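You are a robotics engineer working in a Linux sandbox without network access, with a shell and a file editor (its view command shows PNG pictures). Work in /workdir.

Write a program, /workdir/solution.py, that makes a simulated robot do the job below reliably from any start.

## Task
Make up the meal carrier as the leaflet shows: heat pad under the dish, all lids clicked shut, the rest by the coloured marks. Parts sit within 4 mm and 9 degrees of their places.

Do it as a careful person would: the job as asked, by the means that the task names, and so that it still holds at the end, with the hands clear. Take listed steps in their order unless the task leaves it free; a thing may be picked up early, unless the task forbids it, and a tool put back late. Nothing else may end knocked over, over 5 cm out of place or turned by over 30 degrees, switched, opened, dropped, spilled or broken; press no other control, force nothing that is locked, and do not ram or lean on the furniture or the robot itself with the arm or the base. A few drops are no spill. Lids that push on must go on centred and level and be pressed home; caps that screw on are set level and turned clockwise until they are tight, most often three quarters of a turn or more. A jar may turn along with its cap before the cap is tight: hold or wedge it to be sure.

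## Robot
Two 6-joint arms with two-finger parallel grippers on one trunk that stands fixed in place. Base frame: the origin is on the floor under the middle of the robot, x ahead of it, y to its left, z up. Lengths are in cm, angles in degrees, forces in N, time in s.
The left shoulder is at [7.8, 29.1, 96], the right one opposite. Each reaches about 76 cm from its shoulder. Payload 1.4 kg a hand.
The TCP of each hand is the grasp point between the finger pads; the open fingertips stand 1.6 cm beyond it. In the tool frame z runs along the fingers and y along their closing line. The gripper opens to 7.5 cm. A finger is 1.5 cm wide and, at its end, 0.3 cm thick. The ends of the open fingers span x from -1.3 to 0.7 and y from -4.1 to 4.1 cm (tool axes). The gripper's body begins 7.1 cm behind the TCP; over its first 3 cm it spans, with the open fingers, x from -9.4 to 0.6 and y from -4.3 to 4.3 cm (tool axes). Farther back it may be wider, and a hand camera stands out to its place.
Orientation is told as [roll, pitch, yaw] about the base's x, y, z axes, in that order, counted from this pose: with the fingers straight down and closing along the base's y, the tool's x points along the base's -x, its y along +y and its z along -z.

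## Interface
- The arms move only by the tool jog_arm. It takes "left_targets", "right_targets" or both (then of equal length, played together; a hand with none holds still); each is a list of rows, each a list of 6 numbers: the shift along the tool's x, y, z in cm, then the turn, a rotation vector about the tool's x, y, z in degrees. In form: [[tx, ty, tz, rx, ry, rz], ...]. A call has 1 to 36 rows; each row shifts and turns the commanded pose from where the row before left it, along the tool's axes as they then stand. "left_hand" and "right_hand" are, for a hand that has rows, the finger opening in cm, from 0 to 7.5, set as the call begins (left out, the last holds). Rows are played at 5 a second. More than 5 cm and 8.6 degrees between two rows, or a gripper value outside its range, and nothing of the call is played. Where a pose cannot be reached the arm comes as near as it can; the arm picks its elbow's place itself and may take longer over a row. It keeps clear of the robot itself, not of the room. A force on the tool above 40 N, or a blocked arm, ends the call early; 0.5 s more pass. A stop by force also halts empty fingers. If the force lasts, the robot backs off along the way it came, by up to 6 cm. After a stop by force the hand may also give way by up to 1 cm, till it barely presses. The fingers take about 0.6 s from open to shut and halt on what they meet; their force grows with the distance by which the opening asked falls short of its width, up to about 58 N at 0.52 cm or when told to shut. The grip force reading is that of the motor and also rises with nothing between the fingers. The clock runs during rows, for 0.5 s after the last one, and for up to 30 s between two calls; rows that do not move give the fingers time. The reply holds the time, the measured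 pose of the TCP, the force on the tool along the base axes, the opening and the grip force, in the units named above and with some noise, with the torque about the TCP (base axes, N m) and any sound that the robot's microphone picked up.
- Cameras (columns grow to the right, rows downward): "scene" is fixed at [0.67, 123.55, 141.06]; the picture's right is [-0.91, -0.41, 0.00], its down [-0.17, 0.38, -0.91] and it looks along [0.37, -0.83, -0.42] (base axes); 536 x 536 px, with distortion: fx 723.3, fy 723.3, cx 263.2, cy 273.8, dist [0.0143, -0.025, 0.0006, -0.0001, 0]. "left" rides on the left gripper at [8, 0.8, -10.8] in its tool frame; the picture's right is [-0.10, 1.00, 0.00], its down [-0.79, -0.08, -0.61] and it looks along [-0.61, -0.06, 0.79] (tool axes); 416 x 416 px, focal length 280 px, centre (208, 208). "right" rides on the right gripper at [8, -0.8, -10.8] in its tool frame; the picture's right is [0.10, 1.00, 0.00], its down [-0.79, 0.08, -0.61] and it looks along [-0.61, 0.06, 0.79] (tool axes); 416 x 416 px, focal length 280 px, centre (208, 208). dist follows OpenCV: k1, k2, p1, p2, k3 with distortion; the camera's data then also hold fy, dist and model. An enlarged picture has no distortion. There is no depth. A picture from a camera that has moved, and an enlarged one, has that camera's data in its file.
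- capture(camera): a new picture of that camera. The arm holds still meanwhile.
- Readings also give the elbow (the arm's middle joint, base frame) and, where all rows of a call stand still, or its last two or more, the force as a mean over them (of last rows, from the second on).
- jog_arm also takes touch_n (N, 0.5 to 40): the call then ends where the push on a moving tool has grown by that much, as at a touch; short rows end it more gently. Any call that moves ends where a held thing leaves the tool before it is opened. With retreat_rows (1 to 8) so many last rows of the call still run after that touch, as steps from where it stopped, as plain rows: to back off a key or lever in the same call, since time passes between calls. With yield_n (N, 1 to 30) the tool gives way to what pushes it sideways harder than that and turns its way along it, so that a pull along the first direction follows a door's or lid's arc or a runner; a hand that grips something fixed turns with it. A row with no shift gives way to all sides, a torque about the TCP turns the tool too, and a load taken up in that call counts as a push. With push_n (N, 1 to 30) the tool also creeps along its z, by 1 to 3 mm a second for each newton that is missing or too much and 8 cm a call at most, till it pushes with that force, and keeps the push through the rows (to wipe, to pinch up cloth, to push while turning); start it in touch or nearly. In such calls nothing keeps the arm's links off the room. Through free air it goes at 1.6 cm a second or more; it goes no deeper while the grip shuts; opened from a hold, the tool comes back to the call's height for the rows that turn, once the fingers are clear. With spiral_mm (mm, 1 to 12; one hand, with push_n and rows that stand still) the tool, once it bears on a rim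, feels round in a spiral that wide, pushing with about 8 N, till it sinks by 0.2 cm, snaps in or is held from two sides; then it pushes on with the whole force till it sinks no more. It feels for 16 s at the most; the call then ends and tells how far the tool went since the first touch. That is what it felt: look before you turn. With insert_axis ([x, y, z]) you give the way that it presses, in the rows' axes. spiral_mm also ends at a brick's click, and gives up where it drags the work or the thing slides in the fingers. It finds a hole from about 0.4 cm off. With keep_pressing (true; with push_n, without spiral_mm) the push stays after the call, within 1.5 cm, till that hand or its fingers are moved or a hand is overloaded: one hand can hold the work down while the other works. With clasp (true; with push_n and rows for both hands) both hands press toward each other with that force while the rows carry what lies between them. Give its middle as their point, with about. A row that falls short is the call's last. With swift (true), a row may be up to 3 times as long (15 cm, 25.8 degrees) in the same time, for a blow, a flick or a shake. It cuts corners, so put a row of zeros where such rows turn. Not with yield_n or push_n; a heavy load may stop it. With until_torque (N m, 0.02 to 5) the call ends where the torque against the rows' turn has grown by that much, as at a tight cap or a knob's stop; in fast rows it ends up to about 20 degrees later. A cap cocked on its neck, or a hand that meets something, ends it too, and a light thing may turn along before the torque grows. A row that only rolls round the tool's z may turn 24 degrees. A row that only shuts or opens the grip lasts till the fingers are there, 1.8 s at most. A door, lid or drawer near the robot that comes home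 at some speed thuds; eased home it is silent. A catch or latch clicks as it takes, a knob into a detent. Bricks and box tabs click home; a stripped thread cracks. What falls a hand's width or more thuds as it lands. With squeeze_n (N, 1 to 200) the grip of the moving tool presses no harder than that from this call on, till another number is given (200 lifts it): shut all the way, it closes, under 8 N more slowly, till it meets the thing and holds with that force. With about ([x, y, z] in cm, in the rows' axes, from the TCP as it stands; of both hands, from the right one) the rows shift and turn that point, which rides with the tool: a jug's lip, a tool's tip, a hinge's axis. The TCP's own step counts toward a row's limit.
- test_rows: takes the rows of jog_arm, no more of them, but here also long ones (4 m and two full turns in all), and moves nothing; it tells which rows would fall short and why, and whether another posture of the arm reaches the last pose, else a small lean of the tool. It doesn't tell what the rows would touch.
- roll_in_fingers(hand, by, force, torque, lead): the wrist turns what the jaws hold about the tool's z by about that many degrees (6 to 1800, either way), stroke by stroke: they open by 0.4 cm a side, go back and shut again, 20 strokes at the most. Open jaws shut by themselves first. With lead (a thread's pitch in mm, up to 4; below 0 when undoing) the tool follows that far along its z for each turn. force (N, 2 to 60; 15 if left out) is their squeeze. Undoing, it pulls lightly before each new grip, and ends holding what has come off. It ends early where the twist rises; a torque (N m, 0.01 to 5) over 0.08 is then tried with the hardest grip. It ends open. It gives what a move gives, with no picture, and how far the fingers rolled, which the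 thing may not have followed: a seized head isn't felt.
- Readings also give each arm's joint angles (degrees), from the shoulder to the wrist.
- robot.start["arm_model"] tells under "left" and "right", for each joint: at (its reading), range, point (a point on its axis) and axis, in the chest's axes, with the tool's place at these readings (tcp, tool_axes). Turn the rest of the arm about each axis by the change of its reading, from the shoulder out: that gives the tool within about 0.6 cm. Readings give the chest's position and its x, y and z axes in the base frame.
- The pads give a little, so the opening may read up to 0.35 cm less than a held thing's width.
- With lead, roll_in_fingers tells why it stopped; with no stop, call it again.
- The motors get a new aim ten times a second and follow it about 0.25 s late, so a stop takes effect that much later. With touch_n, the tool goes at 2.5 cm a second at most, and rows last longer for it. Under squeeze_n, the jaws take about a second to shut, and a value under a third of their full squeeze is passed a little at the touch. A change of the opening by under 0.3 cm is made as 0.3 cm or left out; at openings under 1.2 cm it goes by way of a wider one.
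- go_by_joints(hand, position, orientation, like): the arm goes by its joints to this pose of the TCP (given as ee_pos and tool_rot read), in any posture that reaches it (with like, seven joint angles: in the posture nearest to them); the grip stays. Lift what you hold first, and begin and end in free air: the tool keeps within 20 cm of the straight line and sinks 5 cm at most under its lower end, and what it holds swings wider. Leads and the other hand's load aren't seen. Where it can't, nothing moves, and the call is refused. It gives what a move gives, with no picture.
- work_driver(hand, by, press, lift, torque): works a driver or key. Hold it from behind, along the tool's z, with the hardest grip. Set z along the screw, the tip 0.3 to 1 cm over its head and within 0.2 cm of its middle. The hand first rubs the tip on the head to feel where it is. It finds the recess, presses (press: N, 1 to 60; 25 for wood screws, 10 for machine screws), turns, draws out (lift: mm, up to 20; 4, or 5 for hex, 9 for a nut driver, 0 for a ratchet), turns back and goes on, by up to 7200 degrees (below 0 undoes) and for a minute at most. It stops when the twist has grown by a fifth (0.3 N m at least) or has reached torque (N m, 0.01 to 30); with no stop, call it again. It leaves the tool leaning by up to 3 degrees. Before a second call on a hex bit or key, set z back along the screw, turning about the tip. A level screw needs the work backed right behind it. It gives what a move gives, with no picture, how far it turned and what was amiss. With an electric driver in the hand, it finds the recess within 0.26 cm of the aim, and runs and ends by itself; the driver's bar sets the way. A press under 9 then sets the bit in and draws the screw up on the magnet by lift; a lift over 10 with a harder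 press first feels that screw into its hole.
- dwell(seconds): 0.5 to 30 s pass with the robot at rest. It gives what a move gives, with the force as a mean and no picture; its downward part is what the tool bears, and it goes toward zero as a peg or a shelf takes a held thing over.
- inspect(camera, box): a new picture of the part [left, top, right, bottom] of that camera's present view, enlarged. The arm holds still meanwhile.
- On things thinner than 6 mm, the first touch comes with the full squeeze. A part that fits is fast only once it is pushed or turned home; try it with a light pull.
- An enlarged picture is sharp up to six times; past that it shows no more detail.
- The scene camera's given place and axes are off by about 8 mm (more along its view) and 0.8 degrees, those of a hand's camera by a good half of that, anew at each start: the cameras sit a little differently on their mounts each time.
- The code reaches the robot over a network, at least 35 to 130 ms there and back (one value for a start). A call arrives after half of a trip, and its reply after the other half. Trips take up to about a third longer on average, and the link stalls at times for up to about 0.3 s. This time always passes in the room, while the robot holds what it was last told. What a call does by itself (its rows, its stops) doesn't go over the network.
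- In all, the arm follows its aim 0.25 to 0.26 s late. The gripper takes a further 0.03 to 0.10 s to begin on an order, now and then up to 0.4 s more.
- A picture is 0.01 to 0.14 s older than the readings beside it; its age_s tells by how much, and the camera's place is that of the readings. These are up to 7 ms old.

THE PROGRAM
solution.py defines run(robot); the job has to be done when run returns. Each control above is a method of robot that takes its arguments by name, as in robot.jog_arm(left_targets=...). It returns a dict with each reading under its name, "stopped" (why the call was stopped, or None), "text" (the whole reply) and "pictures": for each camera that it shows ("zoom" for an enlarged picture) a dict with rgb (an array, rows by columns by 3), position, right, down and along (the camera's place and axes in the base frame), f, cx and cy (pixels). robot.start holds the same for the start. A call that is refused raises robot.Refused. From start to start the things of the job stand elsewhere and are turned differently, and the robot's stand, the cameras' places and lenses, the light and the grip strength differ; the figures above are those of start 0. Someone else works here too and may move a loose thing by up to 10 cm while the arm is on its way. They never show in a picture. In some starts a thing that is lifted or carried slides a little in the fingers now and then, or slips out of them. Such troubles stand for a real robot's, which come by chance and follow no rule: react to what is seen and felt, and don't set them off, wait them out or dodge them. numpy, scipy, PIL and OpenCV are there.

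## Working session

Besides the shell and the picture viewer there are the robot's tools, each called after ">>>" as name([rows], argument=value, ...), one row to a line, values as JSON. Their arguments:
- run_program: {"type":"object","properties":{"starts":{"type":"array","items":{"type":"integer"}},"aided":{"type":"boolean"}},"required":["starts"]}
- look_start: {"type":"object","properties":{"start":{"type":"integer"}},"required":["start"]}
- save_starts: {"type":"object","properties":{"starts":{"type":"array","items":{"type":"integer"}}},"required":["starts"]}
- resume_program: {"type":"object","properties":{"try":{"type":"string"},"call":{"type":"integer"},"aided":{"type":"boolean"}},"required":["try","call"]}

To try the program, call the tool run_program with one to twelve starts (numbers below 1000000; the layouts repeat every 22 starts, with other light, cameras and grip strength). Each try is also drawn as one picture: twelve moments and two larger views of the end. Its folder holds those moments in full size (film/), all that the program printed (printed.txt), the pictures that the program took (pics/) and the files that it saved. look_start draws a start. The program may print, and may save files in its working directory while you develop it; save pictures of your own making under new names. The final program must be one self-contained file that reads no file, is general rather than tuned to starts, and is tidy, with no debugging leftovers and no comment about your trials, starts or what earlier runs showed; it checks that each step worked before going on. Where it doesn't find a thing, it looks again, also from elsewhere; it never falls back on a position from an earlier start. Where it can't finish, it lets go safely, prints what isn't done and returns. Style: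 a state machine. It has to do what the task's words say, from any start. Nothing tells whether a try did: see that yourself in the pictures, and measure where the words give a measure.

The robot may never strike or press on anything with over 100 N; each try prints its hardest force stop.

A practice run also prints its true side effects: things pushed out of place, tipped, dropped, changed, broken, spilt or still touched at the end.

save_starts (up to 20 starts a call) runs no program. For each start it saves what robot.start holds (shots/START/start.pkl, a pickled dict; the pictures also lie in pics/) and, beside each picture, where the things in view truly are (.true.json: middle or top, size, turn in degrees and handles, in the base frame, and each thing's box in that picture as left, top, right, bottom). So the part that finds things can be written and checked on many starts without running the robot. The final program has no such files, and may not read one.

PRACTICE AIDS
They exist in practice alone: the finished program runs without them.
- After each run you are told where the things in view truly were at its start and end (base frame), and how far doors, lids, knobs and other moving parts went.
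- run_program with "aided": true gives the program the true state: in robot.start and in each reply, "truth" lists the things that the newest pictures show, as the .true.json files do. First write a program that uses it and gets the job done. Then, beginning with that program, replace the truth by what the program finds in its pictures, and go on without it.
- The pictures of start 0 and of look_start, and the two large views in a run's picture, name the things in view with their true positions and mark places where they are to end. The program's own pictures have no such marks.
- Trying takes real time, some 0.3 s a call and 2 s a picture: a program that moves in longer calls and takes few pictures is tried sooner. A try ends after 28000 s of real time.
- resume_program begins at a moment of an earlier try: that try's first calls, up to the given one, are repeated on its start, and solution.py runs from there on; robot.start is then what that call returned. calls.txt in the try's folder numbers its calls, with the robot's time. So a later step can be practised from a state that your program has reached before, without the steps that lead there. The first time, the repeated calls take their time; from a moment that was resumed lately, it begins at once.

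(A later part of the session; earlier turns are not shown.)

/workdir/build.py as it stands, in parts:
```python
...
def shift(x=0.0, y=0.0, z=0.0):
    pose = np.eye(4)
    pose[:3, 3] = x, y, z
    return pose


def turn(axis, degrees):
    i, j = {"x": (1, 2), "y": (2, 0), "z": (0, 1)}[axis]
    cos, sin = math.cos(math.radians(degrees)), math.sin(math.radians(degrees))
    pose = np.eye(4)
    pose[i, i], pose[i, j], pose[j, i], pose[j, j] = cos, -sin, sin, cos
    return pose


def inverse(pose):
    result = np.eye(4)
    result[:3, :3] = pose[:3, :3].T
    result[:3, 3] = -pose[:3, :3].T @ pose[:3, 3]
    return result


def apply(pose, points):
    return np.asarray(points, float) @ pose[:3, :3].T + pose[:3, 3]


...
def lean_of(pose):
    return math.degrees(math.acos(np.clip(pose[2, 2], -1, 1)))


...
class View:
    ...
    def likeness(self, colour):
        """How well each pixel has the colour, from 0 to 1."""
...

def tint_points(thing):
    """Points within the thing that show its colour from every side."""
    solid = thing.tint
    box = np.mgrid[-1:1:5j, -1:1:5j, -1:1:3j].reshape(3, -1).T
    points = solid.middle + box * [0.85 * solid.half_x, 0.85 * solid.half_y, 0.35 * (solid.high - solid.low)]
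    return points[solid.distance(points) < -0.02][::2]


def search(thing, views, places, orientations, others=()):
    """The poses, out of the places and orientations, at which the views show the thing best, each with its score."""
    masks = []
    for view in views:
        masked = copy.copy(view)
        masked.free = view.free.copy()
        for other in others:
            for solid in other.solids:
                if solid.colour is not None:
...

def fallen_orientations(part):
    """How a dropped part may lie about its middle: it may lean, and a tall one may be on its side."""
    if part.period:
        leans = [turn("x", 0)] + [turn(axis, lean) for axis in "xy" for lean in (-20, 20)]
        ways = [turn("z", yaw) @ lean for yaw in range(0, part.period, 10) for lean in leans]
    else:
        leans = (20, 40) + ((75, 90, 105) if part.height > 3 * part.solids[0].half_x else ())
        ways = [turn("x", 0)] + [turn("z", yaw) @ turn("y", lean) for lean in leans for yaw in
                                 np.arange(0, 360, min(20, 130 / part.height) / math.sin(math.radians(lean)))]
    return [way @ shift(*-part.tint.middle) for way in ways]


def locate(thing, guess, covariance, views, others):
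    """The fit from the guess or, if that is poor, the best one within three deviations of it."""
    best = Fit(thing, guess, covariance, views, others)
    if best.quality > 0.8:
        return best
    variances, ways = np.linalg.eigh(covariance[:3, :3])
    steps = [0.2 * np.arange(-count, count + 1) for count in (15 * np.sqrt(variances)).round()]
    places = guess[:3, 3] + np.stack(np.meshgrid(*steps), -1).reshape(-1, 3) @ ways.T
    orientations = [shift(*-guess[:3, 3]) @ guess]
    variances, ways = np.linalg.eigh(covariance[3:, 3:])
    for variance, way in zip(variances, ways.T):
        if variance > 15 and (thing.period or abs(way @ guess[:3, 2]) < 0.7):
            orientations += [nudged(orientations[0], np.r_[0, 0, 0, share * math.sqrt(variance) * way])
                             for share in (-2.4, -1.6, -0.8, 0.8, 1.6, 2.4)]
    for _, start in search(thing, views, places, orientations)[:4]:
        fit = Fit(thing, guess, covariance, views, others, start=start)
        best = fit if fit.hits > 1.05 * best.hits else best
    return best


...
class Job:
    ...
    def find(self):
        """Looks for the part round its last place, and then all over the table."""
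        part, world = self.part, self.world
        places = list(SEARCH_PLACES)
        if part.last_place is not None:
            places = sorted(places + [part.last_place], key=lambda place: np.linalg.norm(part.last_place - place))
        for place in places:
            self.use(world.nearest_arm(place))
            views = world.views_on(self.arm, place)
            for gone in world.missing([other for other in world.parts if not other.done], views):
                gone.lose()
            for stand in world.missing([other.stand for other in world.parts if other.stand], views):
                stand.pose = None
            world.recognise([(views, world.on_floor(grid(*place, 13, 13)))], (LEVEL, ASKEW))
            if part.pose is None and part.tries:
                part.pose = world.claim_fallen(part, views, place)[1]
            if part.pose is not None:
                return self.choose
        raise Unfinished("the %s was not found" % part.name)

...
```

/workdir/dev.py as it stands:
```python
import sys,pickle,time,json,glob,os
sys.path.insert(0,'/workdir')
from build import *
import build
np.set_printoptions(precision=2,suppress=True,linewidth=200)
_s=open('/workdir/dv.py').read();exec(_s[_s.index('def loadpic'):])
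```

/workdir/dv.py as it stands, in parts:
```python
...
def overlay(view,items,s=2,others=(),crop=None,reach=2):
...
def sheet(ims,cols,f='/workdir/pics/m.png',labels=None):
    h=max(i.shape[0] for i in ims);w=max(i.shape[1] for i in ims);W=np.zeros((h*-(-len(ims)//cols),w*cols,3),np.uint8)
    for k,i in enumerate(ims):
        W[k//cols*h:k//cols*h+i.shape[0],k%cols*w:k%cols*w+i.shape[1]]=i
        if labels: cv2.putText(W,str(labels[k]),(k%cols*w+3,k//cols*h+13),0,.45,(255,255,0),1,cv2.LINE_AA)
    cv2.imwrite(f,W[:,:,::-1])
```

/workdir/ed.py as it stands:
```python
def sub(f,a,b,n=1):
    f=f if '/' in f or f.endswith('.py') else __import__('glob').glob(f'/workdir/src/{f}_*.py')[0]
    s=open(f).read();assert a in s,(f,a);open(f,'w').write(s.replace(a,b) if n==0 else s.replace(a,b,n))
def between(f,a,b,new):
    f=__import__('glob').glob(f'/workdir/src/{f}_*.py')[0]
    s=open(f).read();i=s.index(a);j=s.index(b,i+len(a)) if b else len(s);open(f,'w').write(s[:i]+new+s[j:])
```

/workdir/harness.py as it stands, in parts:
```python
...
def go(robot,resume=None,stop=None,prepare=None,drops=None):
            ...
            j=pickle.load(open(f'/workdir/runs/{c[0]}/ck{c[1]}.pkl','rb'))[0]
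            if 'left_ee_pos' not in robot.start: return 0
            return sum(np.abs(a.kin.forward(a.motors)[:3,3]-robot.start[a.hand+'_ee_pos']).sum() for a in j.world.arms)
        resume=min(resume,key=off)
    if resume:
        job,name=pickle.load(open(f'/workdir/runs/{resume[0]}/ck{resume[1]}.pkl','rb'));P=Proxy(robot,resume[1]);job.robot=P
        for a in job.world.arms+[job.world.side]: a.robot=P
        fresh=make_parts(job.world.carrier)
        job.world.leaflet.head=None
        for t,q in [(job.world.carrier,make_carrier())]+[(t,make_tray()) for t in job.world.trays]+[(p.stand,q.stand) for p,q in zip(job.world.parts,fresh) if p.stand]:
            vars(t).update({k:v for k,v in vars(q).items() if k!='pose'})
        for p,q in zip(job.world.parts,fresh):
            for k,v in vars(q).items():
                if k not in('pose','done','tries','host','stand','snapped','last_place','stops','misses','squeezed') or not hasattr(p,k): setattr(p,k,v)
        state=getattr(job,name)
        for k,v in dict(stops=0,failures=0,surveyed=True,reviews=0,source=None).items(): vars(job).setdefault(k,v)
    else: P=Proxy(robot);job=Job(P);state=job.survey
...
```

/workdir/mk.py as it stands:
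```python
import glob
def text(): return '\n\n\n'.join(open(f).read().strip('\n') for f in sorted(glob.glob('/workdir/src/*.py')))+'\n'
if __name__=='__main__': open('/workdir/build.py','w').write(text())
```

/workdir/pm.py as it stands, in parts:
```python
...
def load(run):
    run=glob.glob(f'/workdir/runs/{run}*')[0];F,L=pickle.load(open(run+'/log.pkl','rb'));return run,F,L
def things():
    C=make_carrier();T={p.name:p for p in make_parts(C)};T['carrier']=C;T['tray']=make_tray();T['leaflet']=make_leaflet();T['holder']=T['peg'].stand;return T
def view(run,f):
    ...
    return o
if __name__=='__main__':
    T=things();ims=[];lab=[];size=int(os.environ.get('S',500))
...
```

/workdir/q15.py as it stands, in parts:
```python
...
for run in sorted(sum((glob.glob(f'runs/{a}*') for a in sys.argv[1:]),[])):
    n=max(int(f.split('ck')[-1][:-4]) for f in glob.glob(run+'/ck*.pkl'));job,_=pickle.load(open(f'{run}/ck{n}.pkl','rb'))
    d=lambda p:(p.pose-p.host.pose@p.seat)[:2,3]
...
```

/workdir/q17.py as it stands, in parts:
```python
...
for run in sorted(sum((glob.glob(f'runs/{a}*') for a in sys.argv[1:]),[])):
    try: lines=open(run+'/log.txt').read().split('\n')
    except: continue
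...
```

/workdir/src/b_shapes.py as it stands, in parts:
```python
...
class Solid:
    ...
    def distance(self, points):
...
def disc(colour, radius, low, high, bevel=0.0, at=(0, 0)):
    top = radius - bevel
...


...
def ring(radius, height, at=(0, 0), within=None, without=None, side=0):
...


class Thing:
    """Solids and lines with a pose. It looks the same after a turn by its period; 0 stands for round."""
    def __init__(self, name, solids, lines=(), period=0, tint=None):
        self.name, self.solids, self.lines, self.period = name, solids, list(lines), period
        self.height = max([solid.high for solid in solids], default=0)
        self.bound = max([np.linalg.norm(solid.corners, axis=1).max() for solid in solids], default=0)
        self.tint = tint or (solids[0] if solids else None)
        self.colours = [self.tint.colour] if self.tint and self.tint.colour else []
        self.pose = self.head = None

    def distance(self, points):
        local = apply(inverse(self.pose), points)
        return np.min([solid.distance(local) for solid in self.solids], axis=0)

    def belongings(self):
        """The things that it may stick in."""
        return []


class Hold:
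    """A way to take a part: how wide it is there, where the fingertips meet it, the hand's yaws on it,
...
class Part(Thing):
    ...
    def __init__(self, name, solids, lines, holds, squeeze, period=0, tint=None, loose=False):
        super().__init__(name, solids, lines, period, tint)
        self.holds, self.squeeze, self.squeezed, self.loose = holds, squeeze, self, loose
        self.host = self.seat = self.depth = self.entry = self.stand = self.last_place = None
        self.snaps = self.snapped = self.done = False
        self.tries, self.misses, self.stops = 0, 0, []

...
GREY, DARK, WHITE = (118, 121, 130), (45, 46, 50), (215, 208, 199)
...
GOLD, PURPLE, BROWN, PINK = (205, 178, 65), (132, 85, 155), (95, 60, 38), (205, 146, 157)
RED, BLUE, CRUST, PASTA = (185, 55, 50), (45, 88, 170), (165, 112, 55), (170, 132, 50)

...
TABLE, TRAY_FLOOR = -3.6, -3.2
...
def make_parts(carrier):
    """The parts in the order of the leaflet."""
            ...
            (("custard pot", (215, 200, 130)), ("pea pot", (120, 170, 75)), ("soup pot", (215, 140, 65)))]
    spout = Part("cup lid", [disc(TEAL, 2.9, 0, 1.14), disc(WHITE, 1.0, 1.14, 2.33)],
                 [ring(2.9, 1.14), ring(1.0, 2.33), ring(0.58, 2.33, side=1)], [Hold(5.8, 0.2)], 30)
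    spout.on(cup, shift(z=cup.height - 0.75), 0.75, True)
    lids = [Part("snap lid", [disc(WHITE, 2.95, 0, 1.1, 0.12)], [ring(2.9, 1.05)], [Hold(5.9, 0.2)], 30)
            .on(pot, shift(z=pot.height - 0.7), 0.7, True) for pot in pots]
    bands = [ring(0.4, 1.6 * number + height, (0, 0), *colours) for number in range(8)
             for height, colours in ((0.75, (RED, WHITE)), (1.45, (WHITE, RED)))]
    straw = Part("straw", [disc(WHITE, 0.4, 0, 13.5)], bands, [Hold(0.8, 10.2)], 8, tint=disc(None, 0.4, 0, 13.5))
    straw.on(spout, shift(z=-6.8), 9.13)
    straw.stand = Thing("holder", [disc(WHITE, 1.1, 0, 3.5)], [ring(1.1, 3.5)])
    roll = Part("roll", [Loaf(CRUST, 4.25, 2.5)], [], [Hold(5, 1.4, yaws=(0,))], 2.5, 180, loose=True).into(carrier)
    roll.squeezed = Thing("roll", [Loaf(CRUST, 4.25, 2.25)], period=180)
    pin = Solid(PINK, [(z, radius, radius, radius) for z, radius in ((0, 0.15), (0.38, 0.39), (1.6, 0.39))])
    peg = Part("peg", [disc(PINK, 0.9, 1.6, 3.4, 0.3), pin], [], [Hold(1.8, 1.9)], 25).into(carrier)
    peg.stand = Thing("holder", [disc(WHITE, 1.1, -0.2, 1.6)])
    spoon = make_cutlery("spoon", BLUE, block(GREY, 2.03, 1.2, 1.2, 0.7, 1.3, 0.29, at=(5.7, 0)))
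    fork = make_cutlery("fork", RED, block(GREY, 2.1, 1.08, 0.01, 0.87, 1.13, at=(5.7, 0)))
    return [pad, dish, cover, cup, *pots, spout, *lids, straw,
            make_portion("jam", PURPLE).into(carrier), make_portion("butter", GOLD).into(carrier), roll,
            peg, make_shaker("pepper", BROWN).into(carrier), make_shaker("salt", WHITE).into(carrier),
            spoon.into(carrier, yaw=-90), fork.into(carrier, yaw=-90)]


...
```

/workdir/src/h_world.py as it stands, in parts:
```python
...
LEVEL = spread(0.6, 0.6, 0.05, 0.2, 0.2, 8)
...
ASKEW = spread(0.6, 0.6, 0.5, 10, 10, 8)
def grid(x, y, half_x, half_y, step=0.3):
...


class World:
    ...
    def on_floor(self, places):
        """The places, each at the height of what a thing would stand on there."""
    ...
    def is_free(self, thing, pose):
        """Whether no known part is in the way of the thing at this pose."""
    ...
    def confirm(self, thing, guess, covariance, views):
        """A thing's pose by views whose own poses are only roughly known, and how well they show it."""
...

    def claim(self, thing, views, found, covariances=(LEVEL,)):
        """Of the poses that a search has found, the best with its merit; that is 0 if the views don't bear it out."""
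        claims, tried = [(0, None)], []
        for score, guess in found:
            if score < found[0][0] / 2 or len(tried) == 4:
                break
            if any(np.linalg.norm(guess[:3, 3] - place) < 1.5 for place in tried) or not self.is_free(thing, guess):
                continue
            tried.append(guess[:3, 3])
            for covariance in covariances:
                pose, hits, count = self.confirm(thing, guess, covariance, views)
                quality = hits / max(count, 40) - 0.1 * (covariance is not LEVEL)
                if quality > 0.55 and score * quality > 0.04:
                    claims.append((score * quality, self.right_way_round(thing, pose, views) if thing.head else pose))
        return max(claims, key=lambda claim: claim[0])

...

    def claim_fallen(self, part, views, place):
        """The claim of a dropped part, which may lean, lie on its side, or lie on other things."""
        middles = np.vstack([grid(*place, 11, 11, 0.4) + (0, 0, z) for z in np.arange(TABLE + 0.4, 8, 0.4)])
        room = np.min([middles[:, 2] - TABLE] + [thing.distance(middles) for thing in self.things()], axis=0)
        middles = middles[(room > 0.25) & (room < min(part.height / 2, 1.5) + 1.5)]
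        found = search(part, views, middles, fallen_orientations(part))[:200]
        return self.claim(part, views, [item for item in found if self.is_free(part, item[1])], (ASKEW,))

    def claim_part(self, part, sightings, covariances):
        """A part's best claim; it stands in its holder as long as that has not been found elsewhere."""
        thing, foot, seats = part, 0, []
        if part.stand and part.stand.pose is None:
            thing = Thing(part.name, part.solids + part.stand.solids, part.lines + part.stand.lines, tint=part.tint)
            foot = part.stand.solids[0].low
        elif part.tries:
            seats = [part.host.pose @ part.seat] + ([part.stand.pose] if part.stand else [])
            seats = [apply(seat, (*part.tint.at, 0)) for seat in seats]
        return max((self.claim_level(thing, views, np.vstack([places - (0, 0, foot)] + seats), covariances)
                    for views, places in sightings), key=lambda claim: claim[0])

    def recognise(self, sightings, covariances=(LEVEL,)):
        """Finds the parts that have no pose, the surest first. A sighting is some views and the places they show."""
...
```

```bash
cd /workdir && cat > fb.py <<'E'
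from pm import *
import re
def cases(pattern='038'):
    out=[]
    for run in sorted(glob.glob(f'runs/{pattern}*')):
        first=None
        for l in open(run+'/log.txt'):
            m=re.match(r'\[(\d+) t=\d+ r=\d+\] find (.*)',l)
            if m: first=(int(m.group(1)),m.group(2))
            m=re.match(r'   fallen .* at [\[(](.*?)[\])] \[(.*?)\] merit (\S+)',l)
            if m and first: out.append((run[5:],first[0],first[1],[float(x) for x in m.group(1).replace(',',' ').split()],[int(x) for x in m.group(2).split(',')],float(m.group(3))));first=None
    return out
def setup(r,n,name,place,calls,*_):
    run,F,L=load(r);job,_=pickle.load(open(f'{run}/ck{n}.pkl','rb'));W=job.world
    fresh=make_parts(W.carrier)
    for p,q in zip(W.parts,fresh): vars(p).update({k:v for k,v in vars(q).items() if k not in('pose','done','tries','host','stand','snapped','last_place','stops','misses','squeezed')})
    for t in W.things()+W.trays: vars(t).setdefault('head',None)
    views=[]
    for c in calls:
        f=[f for f in F if f['call']==c and f['name']=='carrier'][-1];v=view(run,f)
        if f['hits']>=40 and f['hits']>.55*f['count']: v.pose=inverse(f['pose'])@v.pose
        views.append(v)
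    return W,job.part,views
if __name__=='__main__':
    C=cases();ims=[];lab=[]
    for i,c in enumerate(C): print(i,c[0][4:],c[1],c[2],c[5],end=' | ')
    for i in map(int,sys.argv[1:]):
        W,p,views=setup(*C[i])
        for v in views: ims.append(np.clip(v.rgb,0,255).astype(np.uint8)[:300]);lab.append(f'{i} {p.name}')
    if ims: sheet(ims,3,labels=lab)
E
python3 fb.py
```

```text
0 start53 132 dish lid 0.24 | 1 start53 542 peg 0.057 | 2 start53 551 peg 0.059 | 3 start53 559 peg 0.045 | 4 start53 582 pepper 0.244 | 5 start54 262 dish lid 0.267 | 6 start54 469 cup lid 0.294 | 7 start54 639 straw 0.0 | 8 start54 813 peg 0.124 | 9 start54 839 peg 0.0 | 10 start54 869 peg 0.0 | 11 start55 314 snap lid 0.236 | 12 start55 445 straw 0.0 | 13 start55 582 roll 0.252 | 14 start55 688 pepper 0.232 | 15 start55 753 salt 0.099 | 16 start56 441 straw 0.0 | 17 start56 707 salt 0.184 | 18 start57 319 snap lid 0.294 | 19 start57 422 straw 0.0 | 20 start57 591 peg 0.0 | 21 start58 326 cup lid 0.138 | 22 start58 378 cup lid 0.148 | 23 start58 458 cup lid 0.0 | 24 start58 555 cup lid 0.0 | 25 start58 575 cup lid 0.0 | 26 start58 595 cup lid 0.0 | 27 start59 404 straw 0.0 | 28 start59 527 butter 0.0 | 29 start59 637 peg 0.07 | 30 start59 645 peg 0.071 | 31 start59 655 peg 0.124 | 32 start59 683 peg 0.0 | 33 start60 302 cup lid 0.335 | 34 start60 660 peg 0.164 | 
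```

```bash
cd /workdir && python3 fb.py 7 16 19 1 20 >/dev/null
```

```text
(no output)
```

View /workdir/pics/m.png

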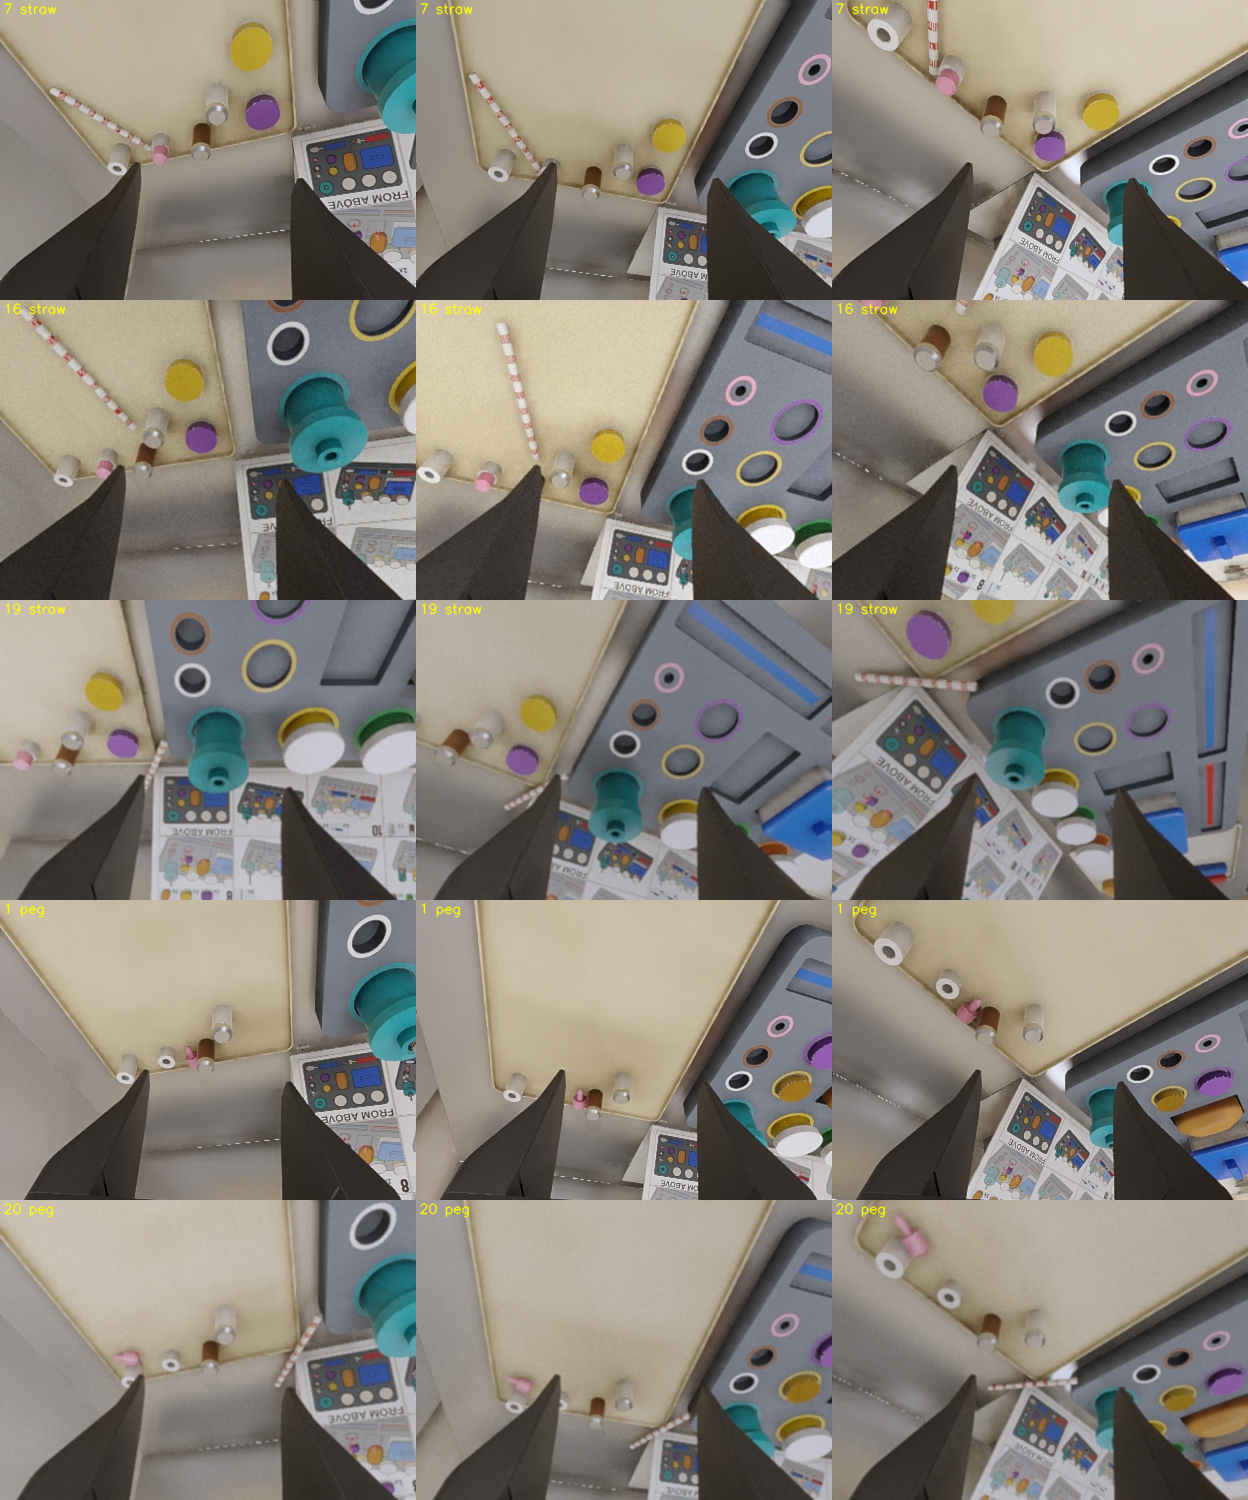

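```bash
cd /workdir && python3 - <<'E'
from ed import *
between('c','def fallen_orientations','def locate(','''def leaning_orientations(part, leans):
    """How a part may lean by these angles, about its coloured middle."""
    if part.period:
        ways = [turn("z", yaw) @ turn("z", side) @ turn("y", lean) @ turn("z", -side) for lean in leans
                for side in range(0, 360 if lean else 1, 90) for yaw in range(0, part.period, 10)]
    else:
        ways = [turn("z", side) @ turn("y", lean) for lean in leans for side in
                np.arange(0, 360, min(20, 110 / part.height) / max(math.sin(math.radians(lean)), 0.01))]
    return [way @ shift(*-part.tint.middle) for way in ways]


''')
between('h','    def claim_fallen','    def claim_part','''    def claim_fallen(self, part, views, place):
        """The claim of a dropped part: it may lean or lie on other things, and a tall one may be on its side."""
        floor, seat = self.on_floor(grid(*place, 12, 12, 0.4)), part.host.pose @ part.seat
        middles = np.vstack([floor + (0, 0, height) for height in np.arange(0.4, 9, 0.4)])
        room = np.min([middles[:, 2] - TABLE] + [thing.distance(middles) for thing in self.things()], axis=0)
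        middles = middles[(room > 0.25) & (room < min(part.height / 2, 1.5) + 1.5)]
        searches = [(middles, (0, 20) if part.period else (0, 20, 40), ASKEW)]
        if part.height > 1.5 * part.holds[0].width and not part.period:
            searches += [(floor + (0, 0, part.holds[0].width / 2), (90,), LEVEL), (middles, (75, 90, 105), ASKEW)]

        def possible(pose):
            miss = (pose - seat)[:3, 3]
            return self.is_free(part, pose) and (miss[2] > -0.5 or math.hypot(*miss[:2]) > 2)

        claims = [(0.07, None)]
        for places, leans, covariance in searches:
            found = search(part, views, places, leaning_orientations(part, leans))[:200]
            claims.append(self.claim(part, views, [item for item in found if possible(item[1])], (covariance,)))
        return max(claims, key=lambda claim: claim[0])

''')
sub('b','''[Hold(0.8, 10.2)], 8, tint=disc(None, 0.4, 0, 13.5))''','''[Hold(0.8, 10.2)], 8, tint=disc(PRINT, 0.2, 2.9, 12.1))''')
sub('b','''[ring(1.1, 3.5)])''','''[ring(1.1, 3.5)], tint=disc(None, 0.4, 0, 13.5))''')
sub('b','''[disc(WHITE, 1.1, -0.2, 1.6)])''','''[disc(WHITE, 1.1, -0.2, 1.6)], tint=peg.tint)''')
sub('b','''RED, BLUE, CRUST, PASTA = (185, 55, 50), (45, 88, 170), (165, 112, 55), (170, 132, 50)''','''RED, BLUE, CRUST, PASTA, PRINT = (185, 55, 50), (45, 88, 170), (165, 112, 55), (170, 132, 50), (195, 125, 110)''')
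sub('h','''            thing = Thing(part.name, part.solids + part.stand.solids, part.lines + part.stand.lines, tint=part.tint)
            foot = part.stand.solids[0].low
''','''            stand = part.stand
            thing = Thing(part.name, part.solids + stand.solids, part.lines + stand.lines, tint=stand.tint)
            foot = stand.solids[0].low
''')
sub('i','if part.pose is None and part.tries:','if part.pose is None and part.last_place is not None:')
E
python3 mk.py; cat > fb2.py <<'E'
from fb import *
from multiprocessing import Pool
C=cases()
def one(i):
    W,p,views=setup(*C[i]);t=time.time();log=[];_c=W.claim
    def c(th,v,found,cov):
        r=_c(th,v,found,cov);log.append(f"{found[0][0] if found else 0:.2f}>{r[0]:.2f}");return r
    W.claim=c
    m,pose=W.claim_fallen(p,views,C[i][3])
    ims=[overlay(v,[(p,pose)] if pose is not None else [],3,W.things(),260) for v in views]
    return f'{i} {p.name} old {C[i][5]} {log} '+('' if pose is None else f'{apply(pose,p.tint.middle)} lean {lean_of(pose):.0f}')+f' {time.time()-t:.0f}s',ims
if __name__=='__main__':
    I=list(map(int,sys.argv[1:])) or range(len(C));R=Pool(2).map(one,I,1)
    for s,_ in R: print(s)
    sheet([i for _,ims in R for i in ims],6,labels=[i for i in I for _ in range(3)])
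E
OMP_NUM_THREADS=1 OPENBLAS_NUM_THREADS=1 timeout 570 python3 fb2.py 7 12 16 19 27 1 8 20 29 21 28 15
```

```text
7 straw old 0.0 ['0.06>0.00', '0.05>0.00', '0.04>0.00']  3s
12 straw old 0.0 ['0.03>0.00', '0.03>0.00', '0.04>0.00']  4s
16 straw old 0.0 ['0.05>0.00', '0.05>0.04', '0.05>0.00']  3s
19 straw old 0.0 ['0.02>0.00', '0.00>0.00', '0.03>0.00']  2s
27 straw old 0.0 ['0.05>0.00', '0.00>0.00', '0.06>0.00']  4s
1 peg old 0.057 ['0.13>0.00', '0.14>0.09', '0.16>0.00'] [ 14.72 -33.21  -2.32] lean 90 4s
8 peg old 0.124 ['0.24>0.00', '0.18>0.12', '0.19>0.11'] [  7.59 -29.19  -2.33] lean 90 4s
20 peg old 0.0 ['0.15>0.00', '0.16>0.10', '0.19>0.00'] [ 11.87 -40.93  -2.35] lean 90 2s
29 peg old 0.07 ['0.11>0.07', '0.20>0.14', '0.19>0.11'] [  9.8  -30.01  -2.35] lean 90 3s
21 cup lid old 0.138 ['0.20>0.00']  6s
28 butter old 0.0 ['0.20>0.00']  1s
15 salt old 0.099 ['0.18>0.00', '0.16>0.12', '0.17>0.11'] [  8.72 -30.78  -2.14] lean 90 51s
```

```bash
cd /workdir && cat > fb3.py <<'E'
from fb import *
C=cases();ims=[]
for i in (7,16,12,27):
    W,p,views=setup(*C[i]);floor=W.on_floor(grid(*C[i][3],12,12,.4))
    found=search(p,views,floor+(0,0,.4),leaning_orientations(p,(90,)))
    for sc,g in found[:3]:
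        pose,h,n=W.confirm(p,g,LEVEL,views);print(i,round(sc,3),apply(g,p.tint.middle),g[:3,2],h,n,W.is_free(p,g))
    if found:
        pose,h,n=W.confirm(p,found[0][1],LEVEL,views)
        ims+=[overlay(v,[(p,pose)],4,W.things(),380) for v in views[:2]]
        ims+=[cv2.resize((views[0].likeness(PRINT)*255).astype(np.uint8),(380,380))[...,None].repeat(3,2),cv2.resize(views[0].rgb.clip(0,255).astype(np.uint8),(380,380))]
sheet(ims,4)
E
python3 fb3.py
```

```text
7 0.045 [ 13.21 -38.88  -2.8 ] [0.84 0.54 0.  ] 403 607 True
7 0.039 [ 13.21 -38.88  -2.8 ] [-0.85 -0.53  0.  ] 349 609 True
7 0.019 [ 12.81 -38.48  -2.8 ] [0.76 0.65 0.  ] 279 549 True
16 0.054 [  4.24 -33.09  -2.8 ] [0.96 0.28 0.  ] 442 598 True
16 0.053 [  4.24 -33.09  -2.8 ] [-0.96 -0.27  0.  ] 408 595 True
16 0.023 [  5.84 -32.69  -2.8 ] [-0.92 -0.4   0.  ] 369 575 True
12 0.03 [  3.1  -18.84  -3.2 ] [-1.    0.01  0.  ] 631 850 True
12 0.03 [  3.1  -18.84  -3.2 ] [ 1.   -0.03  0.  ] 572 796 True
12 0.024 [  3.1  -18.84  -3.2 ] [1. 0. 0.] 571 796 True
27 0.004 [ 10.09 -19.97  -3.2 ] [0.01 1.   0.  ] 187 448 True
```

View /workdir/pics/m.png

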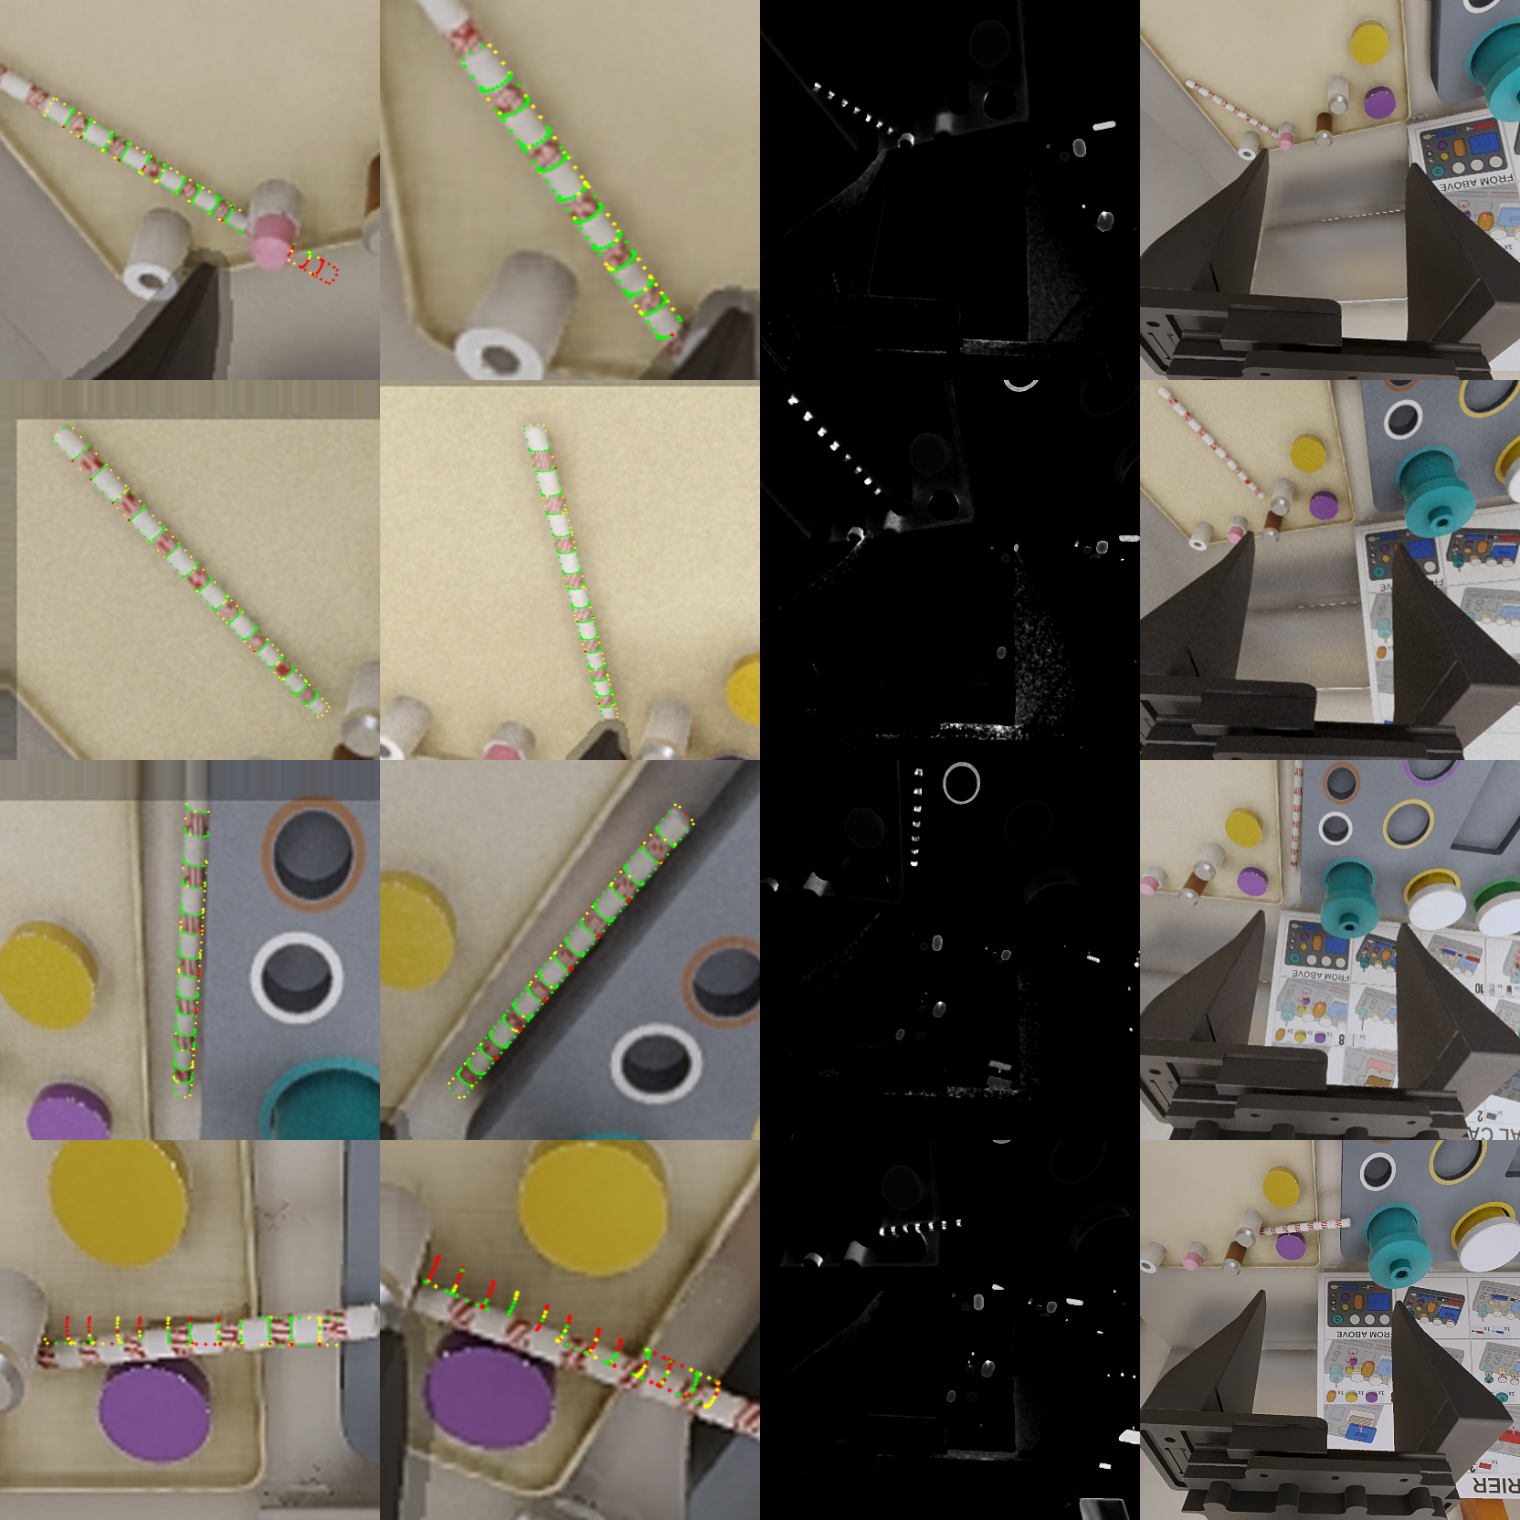

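```bash
cd /workdir && python3 - <<'E'
from ed import *
sub('b','''tint=disc(PRINT, 0.2, 2.9, 12.1))''','''tint=disc(PRINT, 0.4, 7.15, 7.85))
    straw.spots, straw.least_merit = np.array([(0, 0, 1.6 * number + 1.1) for number in range(8)]), 0.02''')
sub('b','''        self.pose = self.head = None

''','''        self.pose = self.head = None
        self.least_merit = 0.04

    @cached_property
    def spots(self):
        """Points within the thing that show its colour from every side."""
        solid = self.tint
        box = np.mgrid[-1:1:5j, -1:1:5j, -1:1:3j].reshape(3, -1).T
        points = solid.middle + box * [0.85 * solid.half_x, 0.85 * solid.half_y, 0.35 * (solid.high - solid.low)]
        return points[solid.distance(points) < -0.02][::2]

''')
between('c','def tint_points','def search(thing','')
sub('c','tint_points(thing)','thing.spots')
sub('h','score * quality > 0.04','score * quality > thing.least_merit')
sub('h','claims = [(0.07, None)]','claims = []')
sub('harness.py','job.world.leaflet.head=None','job.world.leaflet.head=None;job.world.leaflet.least_merit=.04')
E
python3 mk.py; OMP_NUM_THREADS=1 OPENBLAS_NUM_THREADS=1 timeout 570 python3 fb2.py 7 12 16 19 27 2 3 9 10 23 24 28 32 0 5 11
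```

```text
7 straw old 0.0 ['0.06>0.00', '0.04>0.03', '0.05>0.03'] [ 11.69 -39.73  -2.8 ] lean 90 2s
12 straw old 0.0 ['0.00>0.00', '0.04>0.03', '0.04>0.02'] [  1.3  -18.72  -3.25] lean 90 3s
16 straw old 0.0 ['0.01>0.00', '0.05>0.04', '0.05>0.03'] [  4.29 -33.22  -2.89] lean 90 2s
19 straw old 0.0 ['0.00>0.00', '0.00>0.00', '0.00>0.00']  1s
27 straw old 0.0 ['0.03>0.00', '0.00>0.00', '0.05>0.02'] [  9.83 -25.53  -1.83] lean 106 3s
2 peg old 0.059 ['0.10>0.00', '0.12>0.00', '0.12>0.00']  4s
3 peg old 0.045 ['0.09>0.00', '0.14>0.09', '0.15>0.00'] [ 14.79 -33.28  -2.32] lean 90 4s
9 peg old 0.0 ['0.13>0.00', '0.04>0.00', '0.15>0.08'] [  8.5  -29.26  -2.36] lean 95 4s
10 peg old 0.0 ['0.00>0.00', '0.00>0.00', '0.00>0.00']  1s
23 cup lid old 0.0 ['0.21>0.00']  10s
24 cup lid old 0.0 ['0.37>0.00']  3s
28 butter old 0.0 ['0.20>0.00']  1s
32 peg old 0.0 ['0.12>0.07', '0.18>0.11', '0.20>0.00'] [ 11.93 -34.66  -2.35] lean 90 3s
0 dish lid old 0.24 ['0.38>0.25'] [-0.53 12.55  3.78] lean 1 42s
5 dish lid old 0.267 ['0.38>0.28'] [-0.65  9.95  3.74] lean 5 37s
11 snap lid old 0.236 ['0.25>0.22'] [-10.72 -24.75  -2.58] lean 0 10s
```

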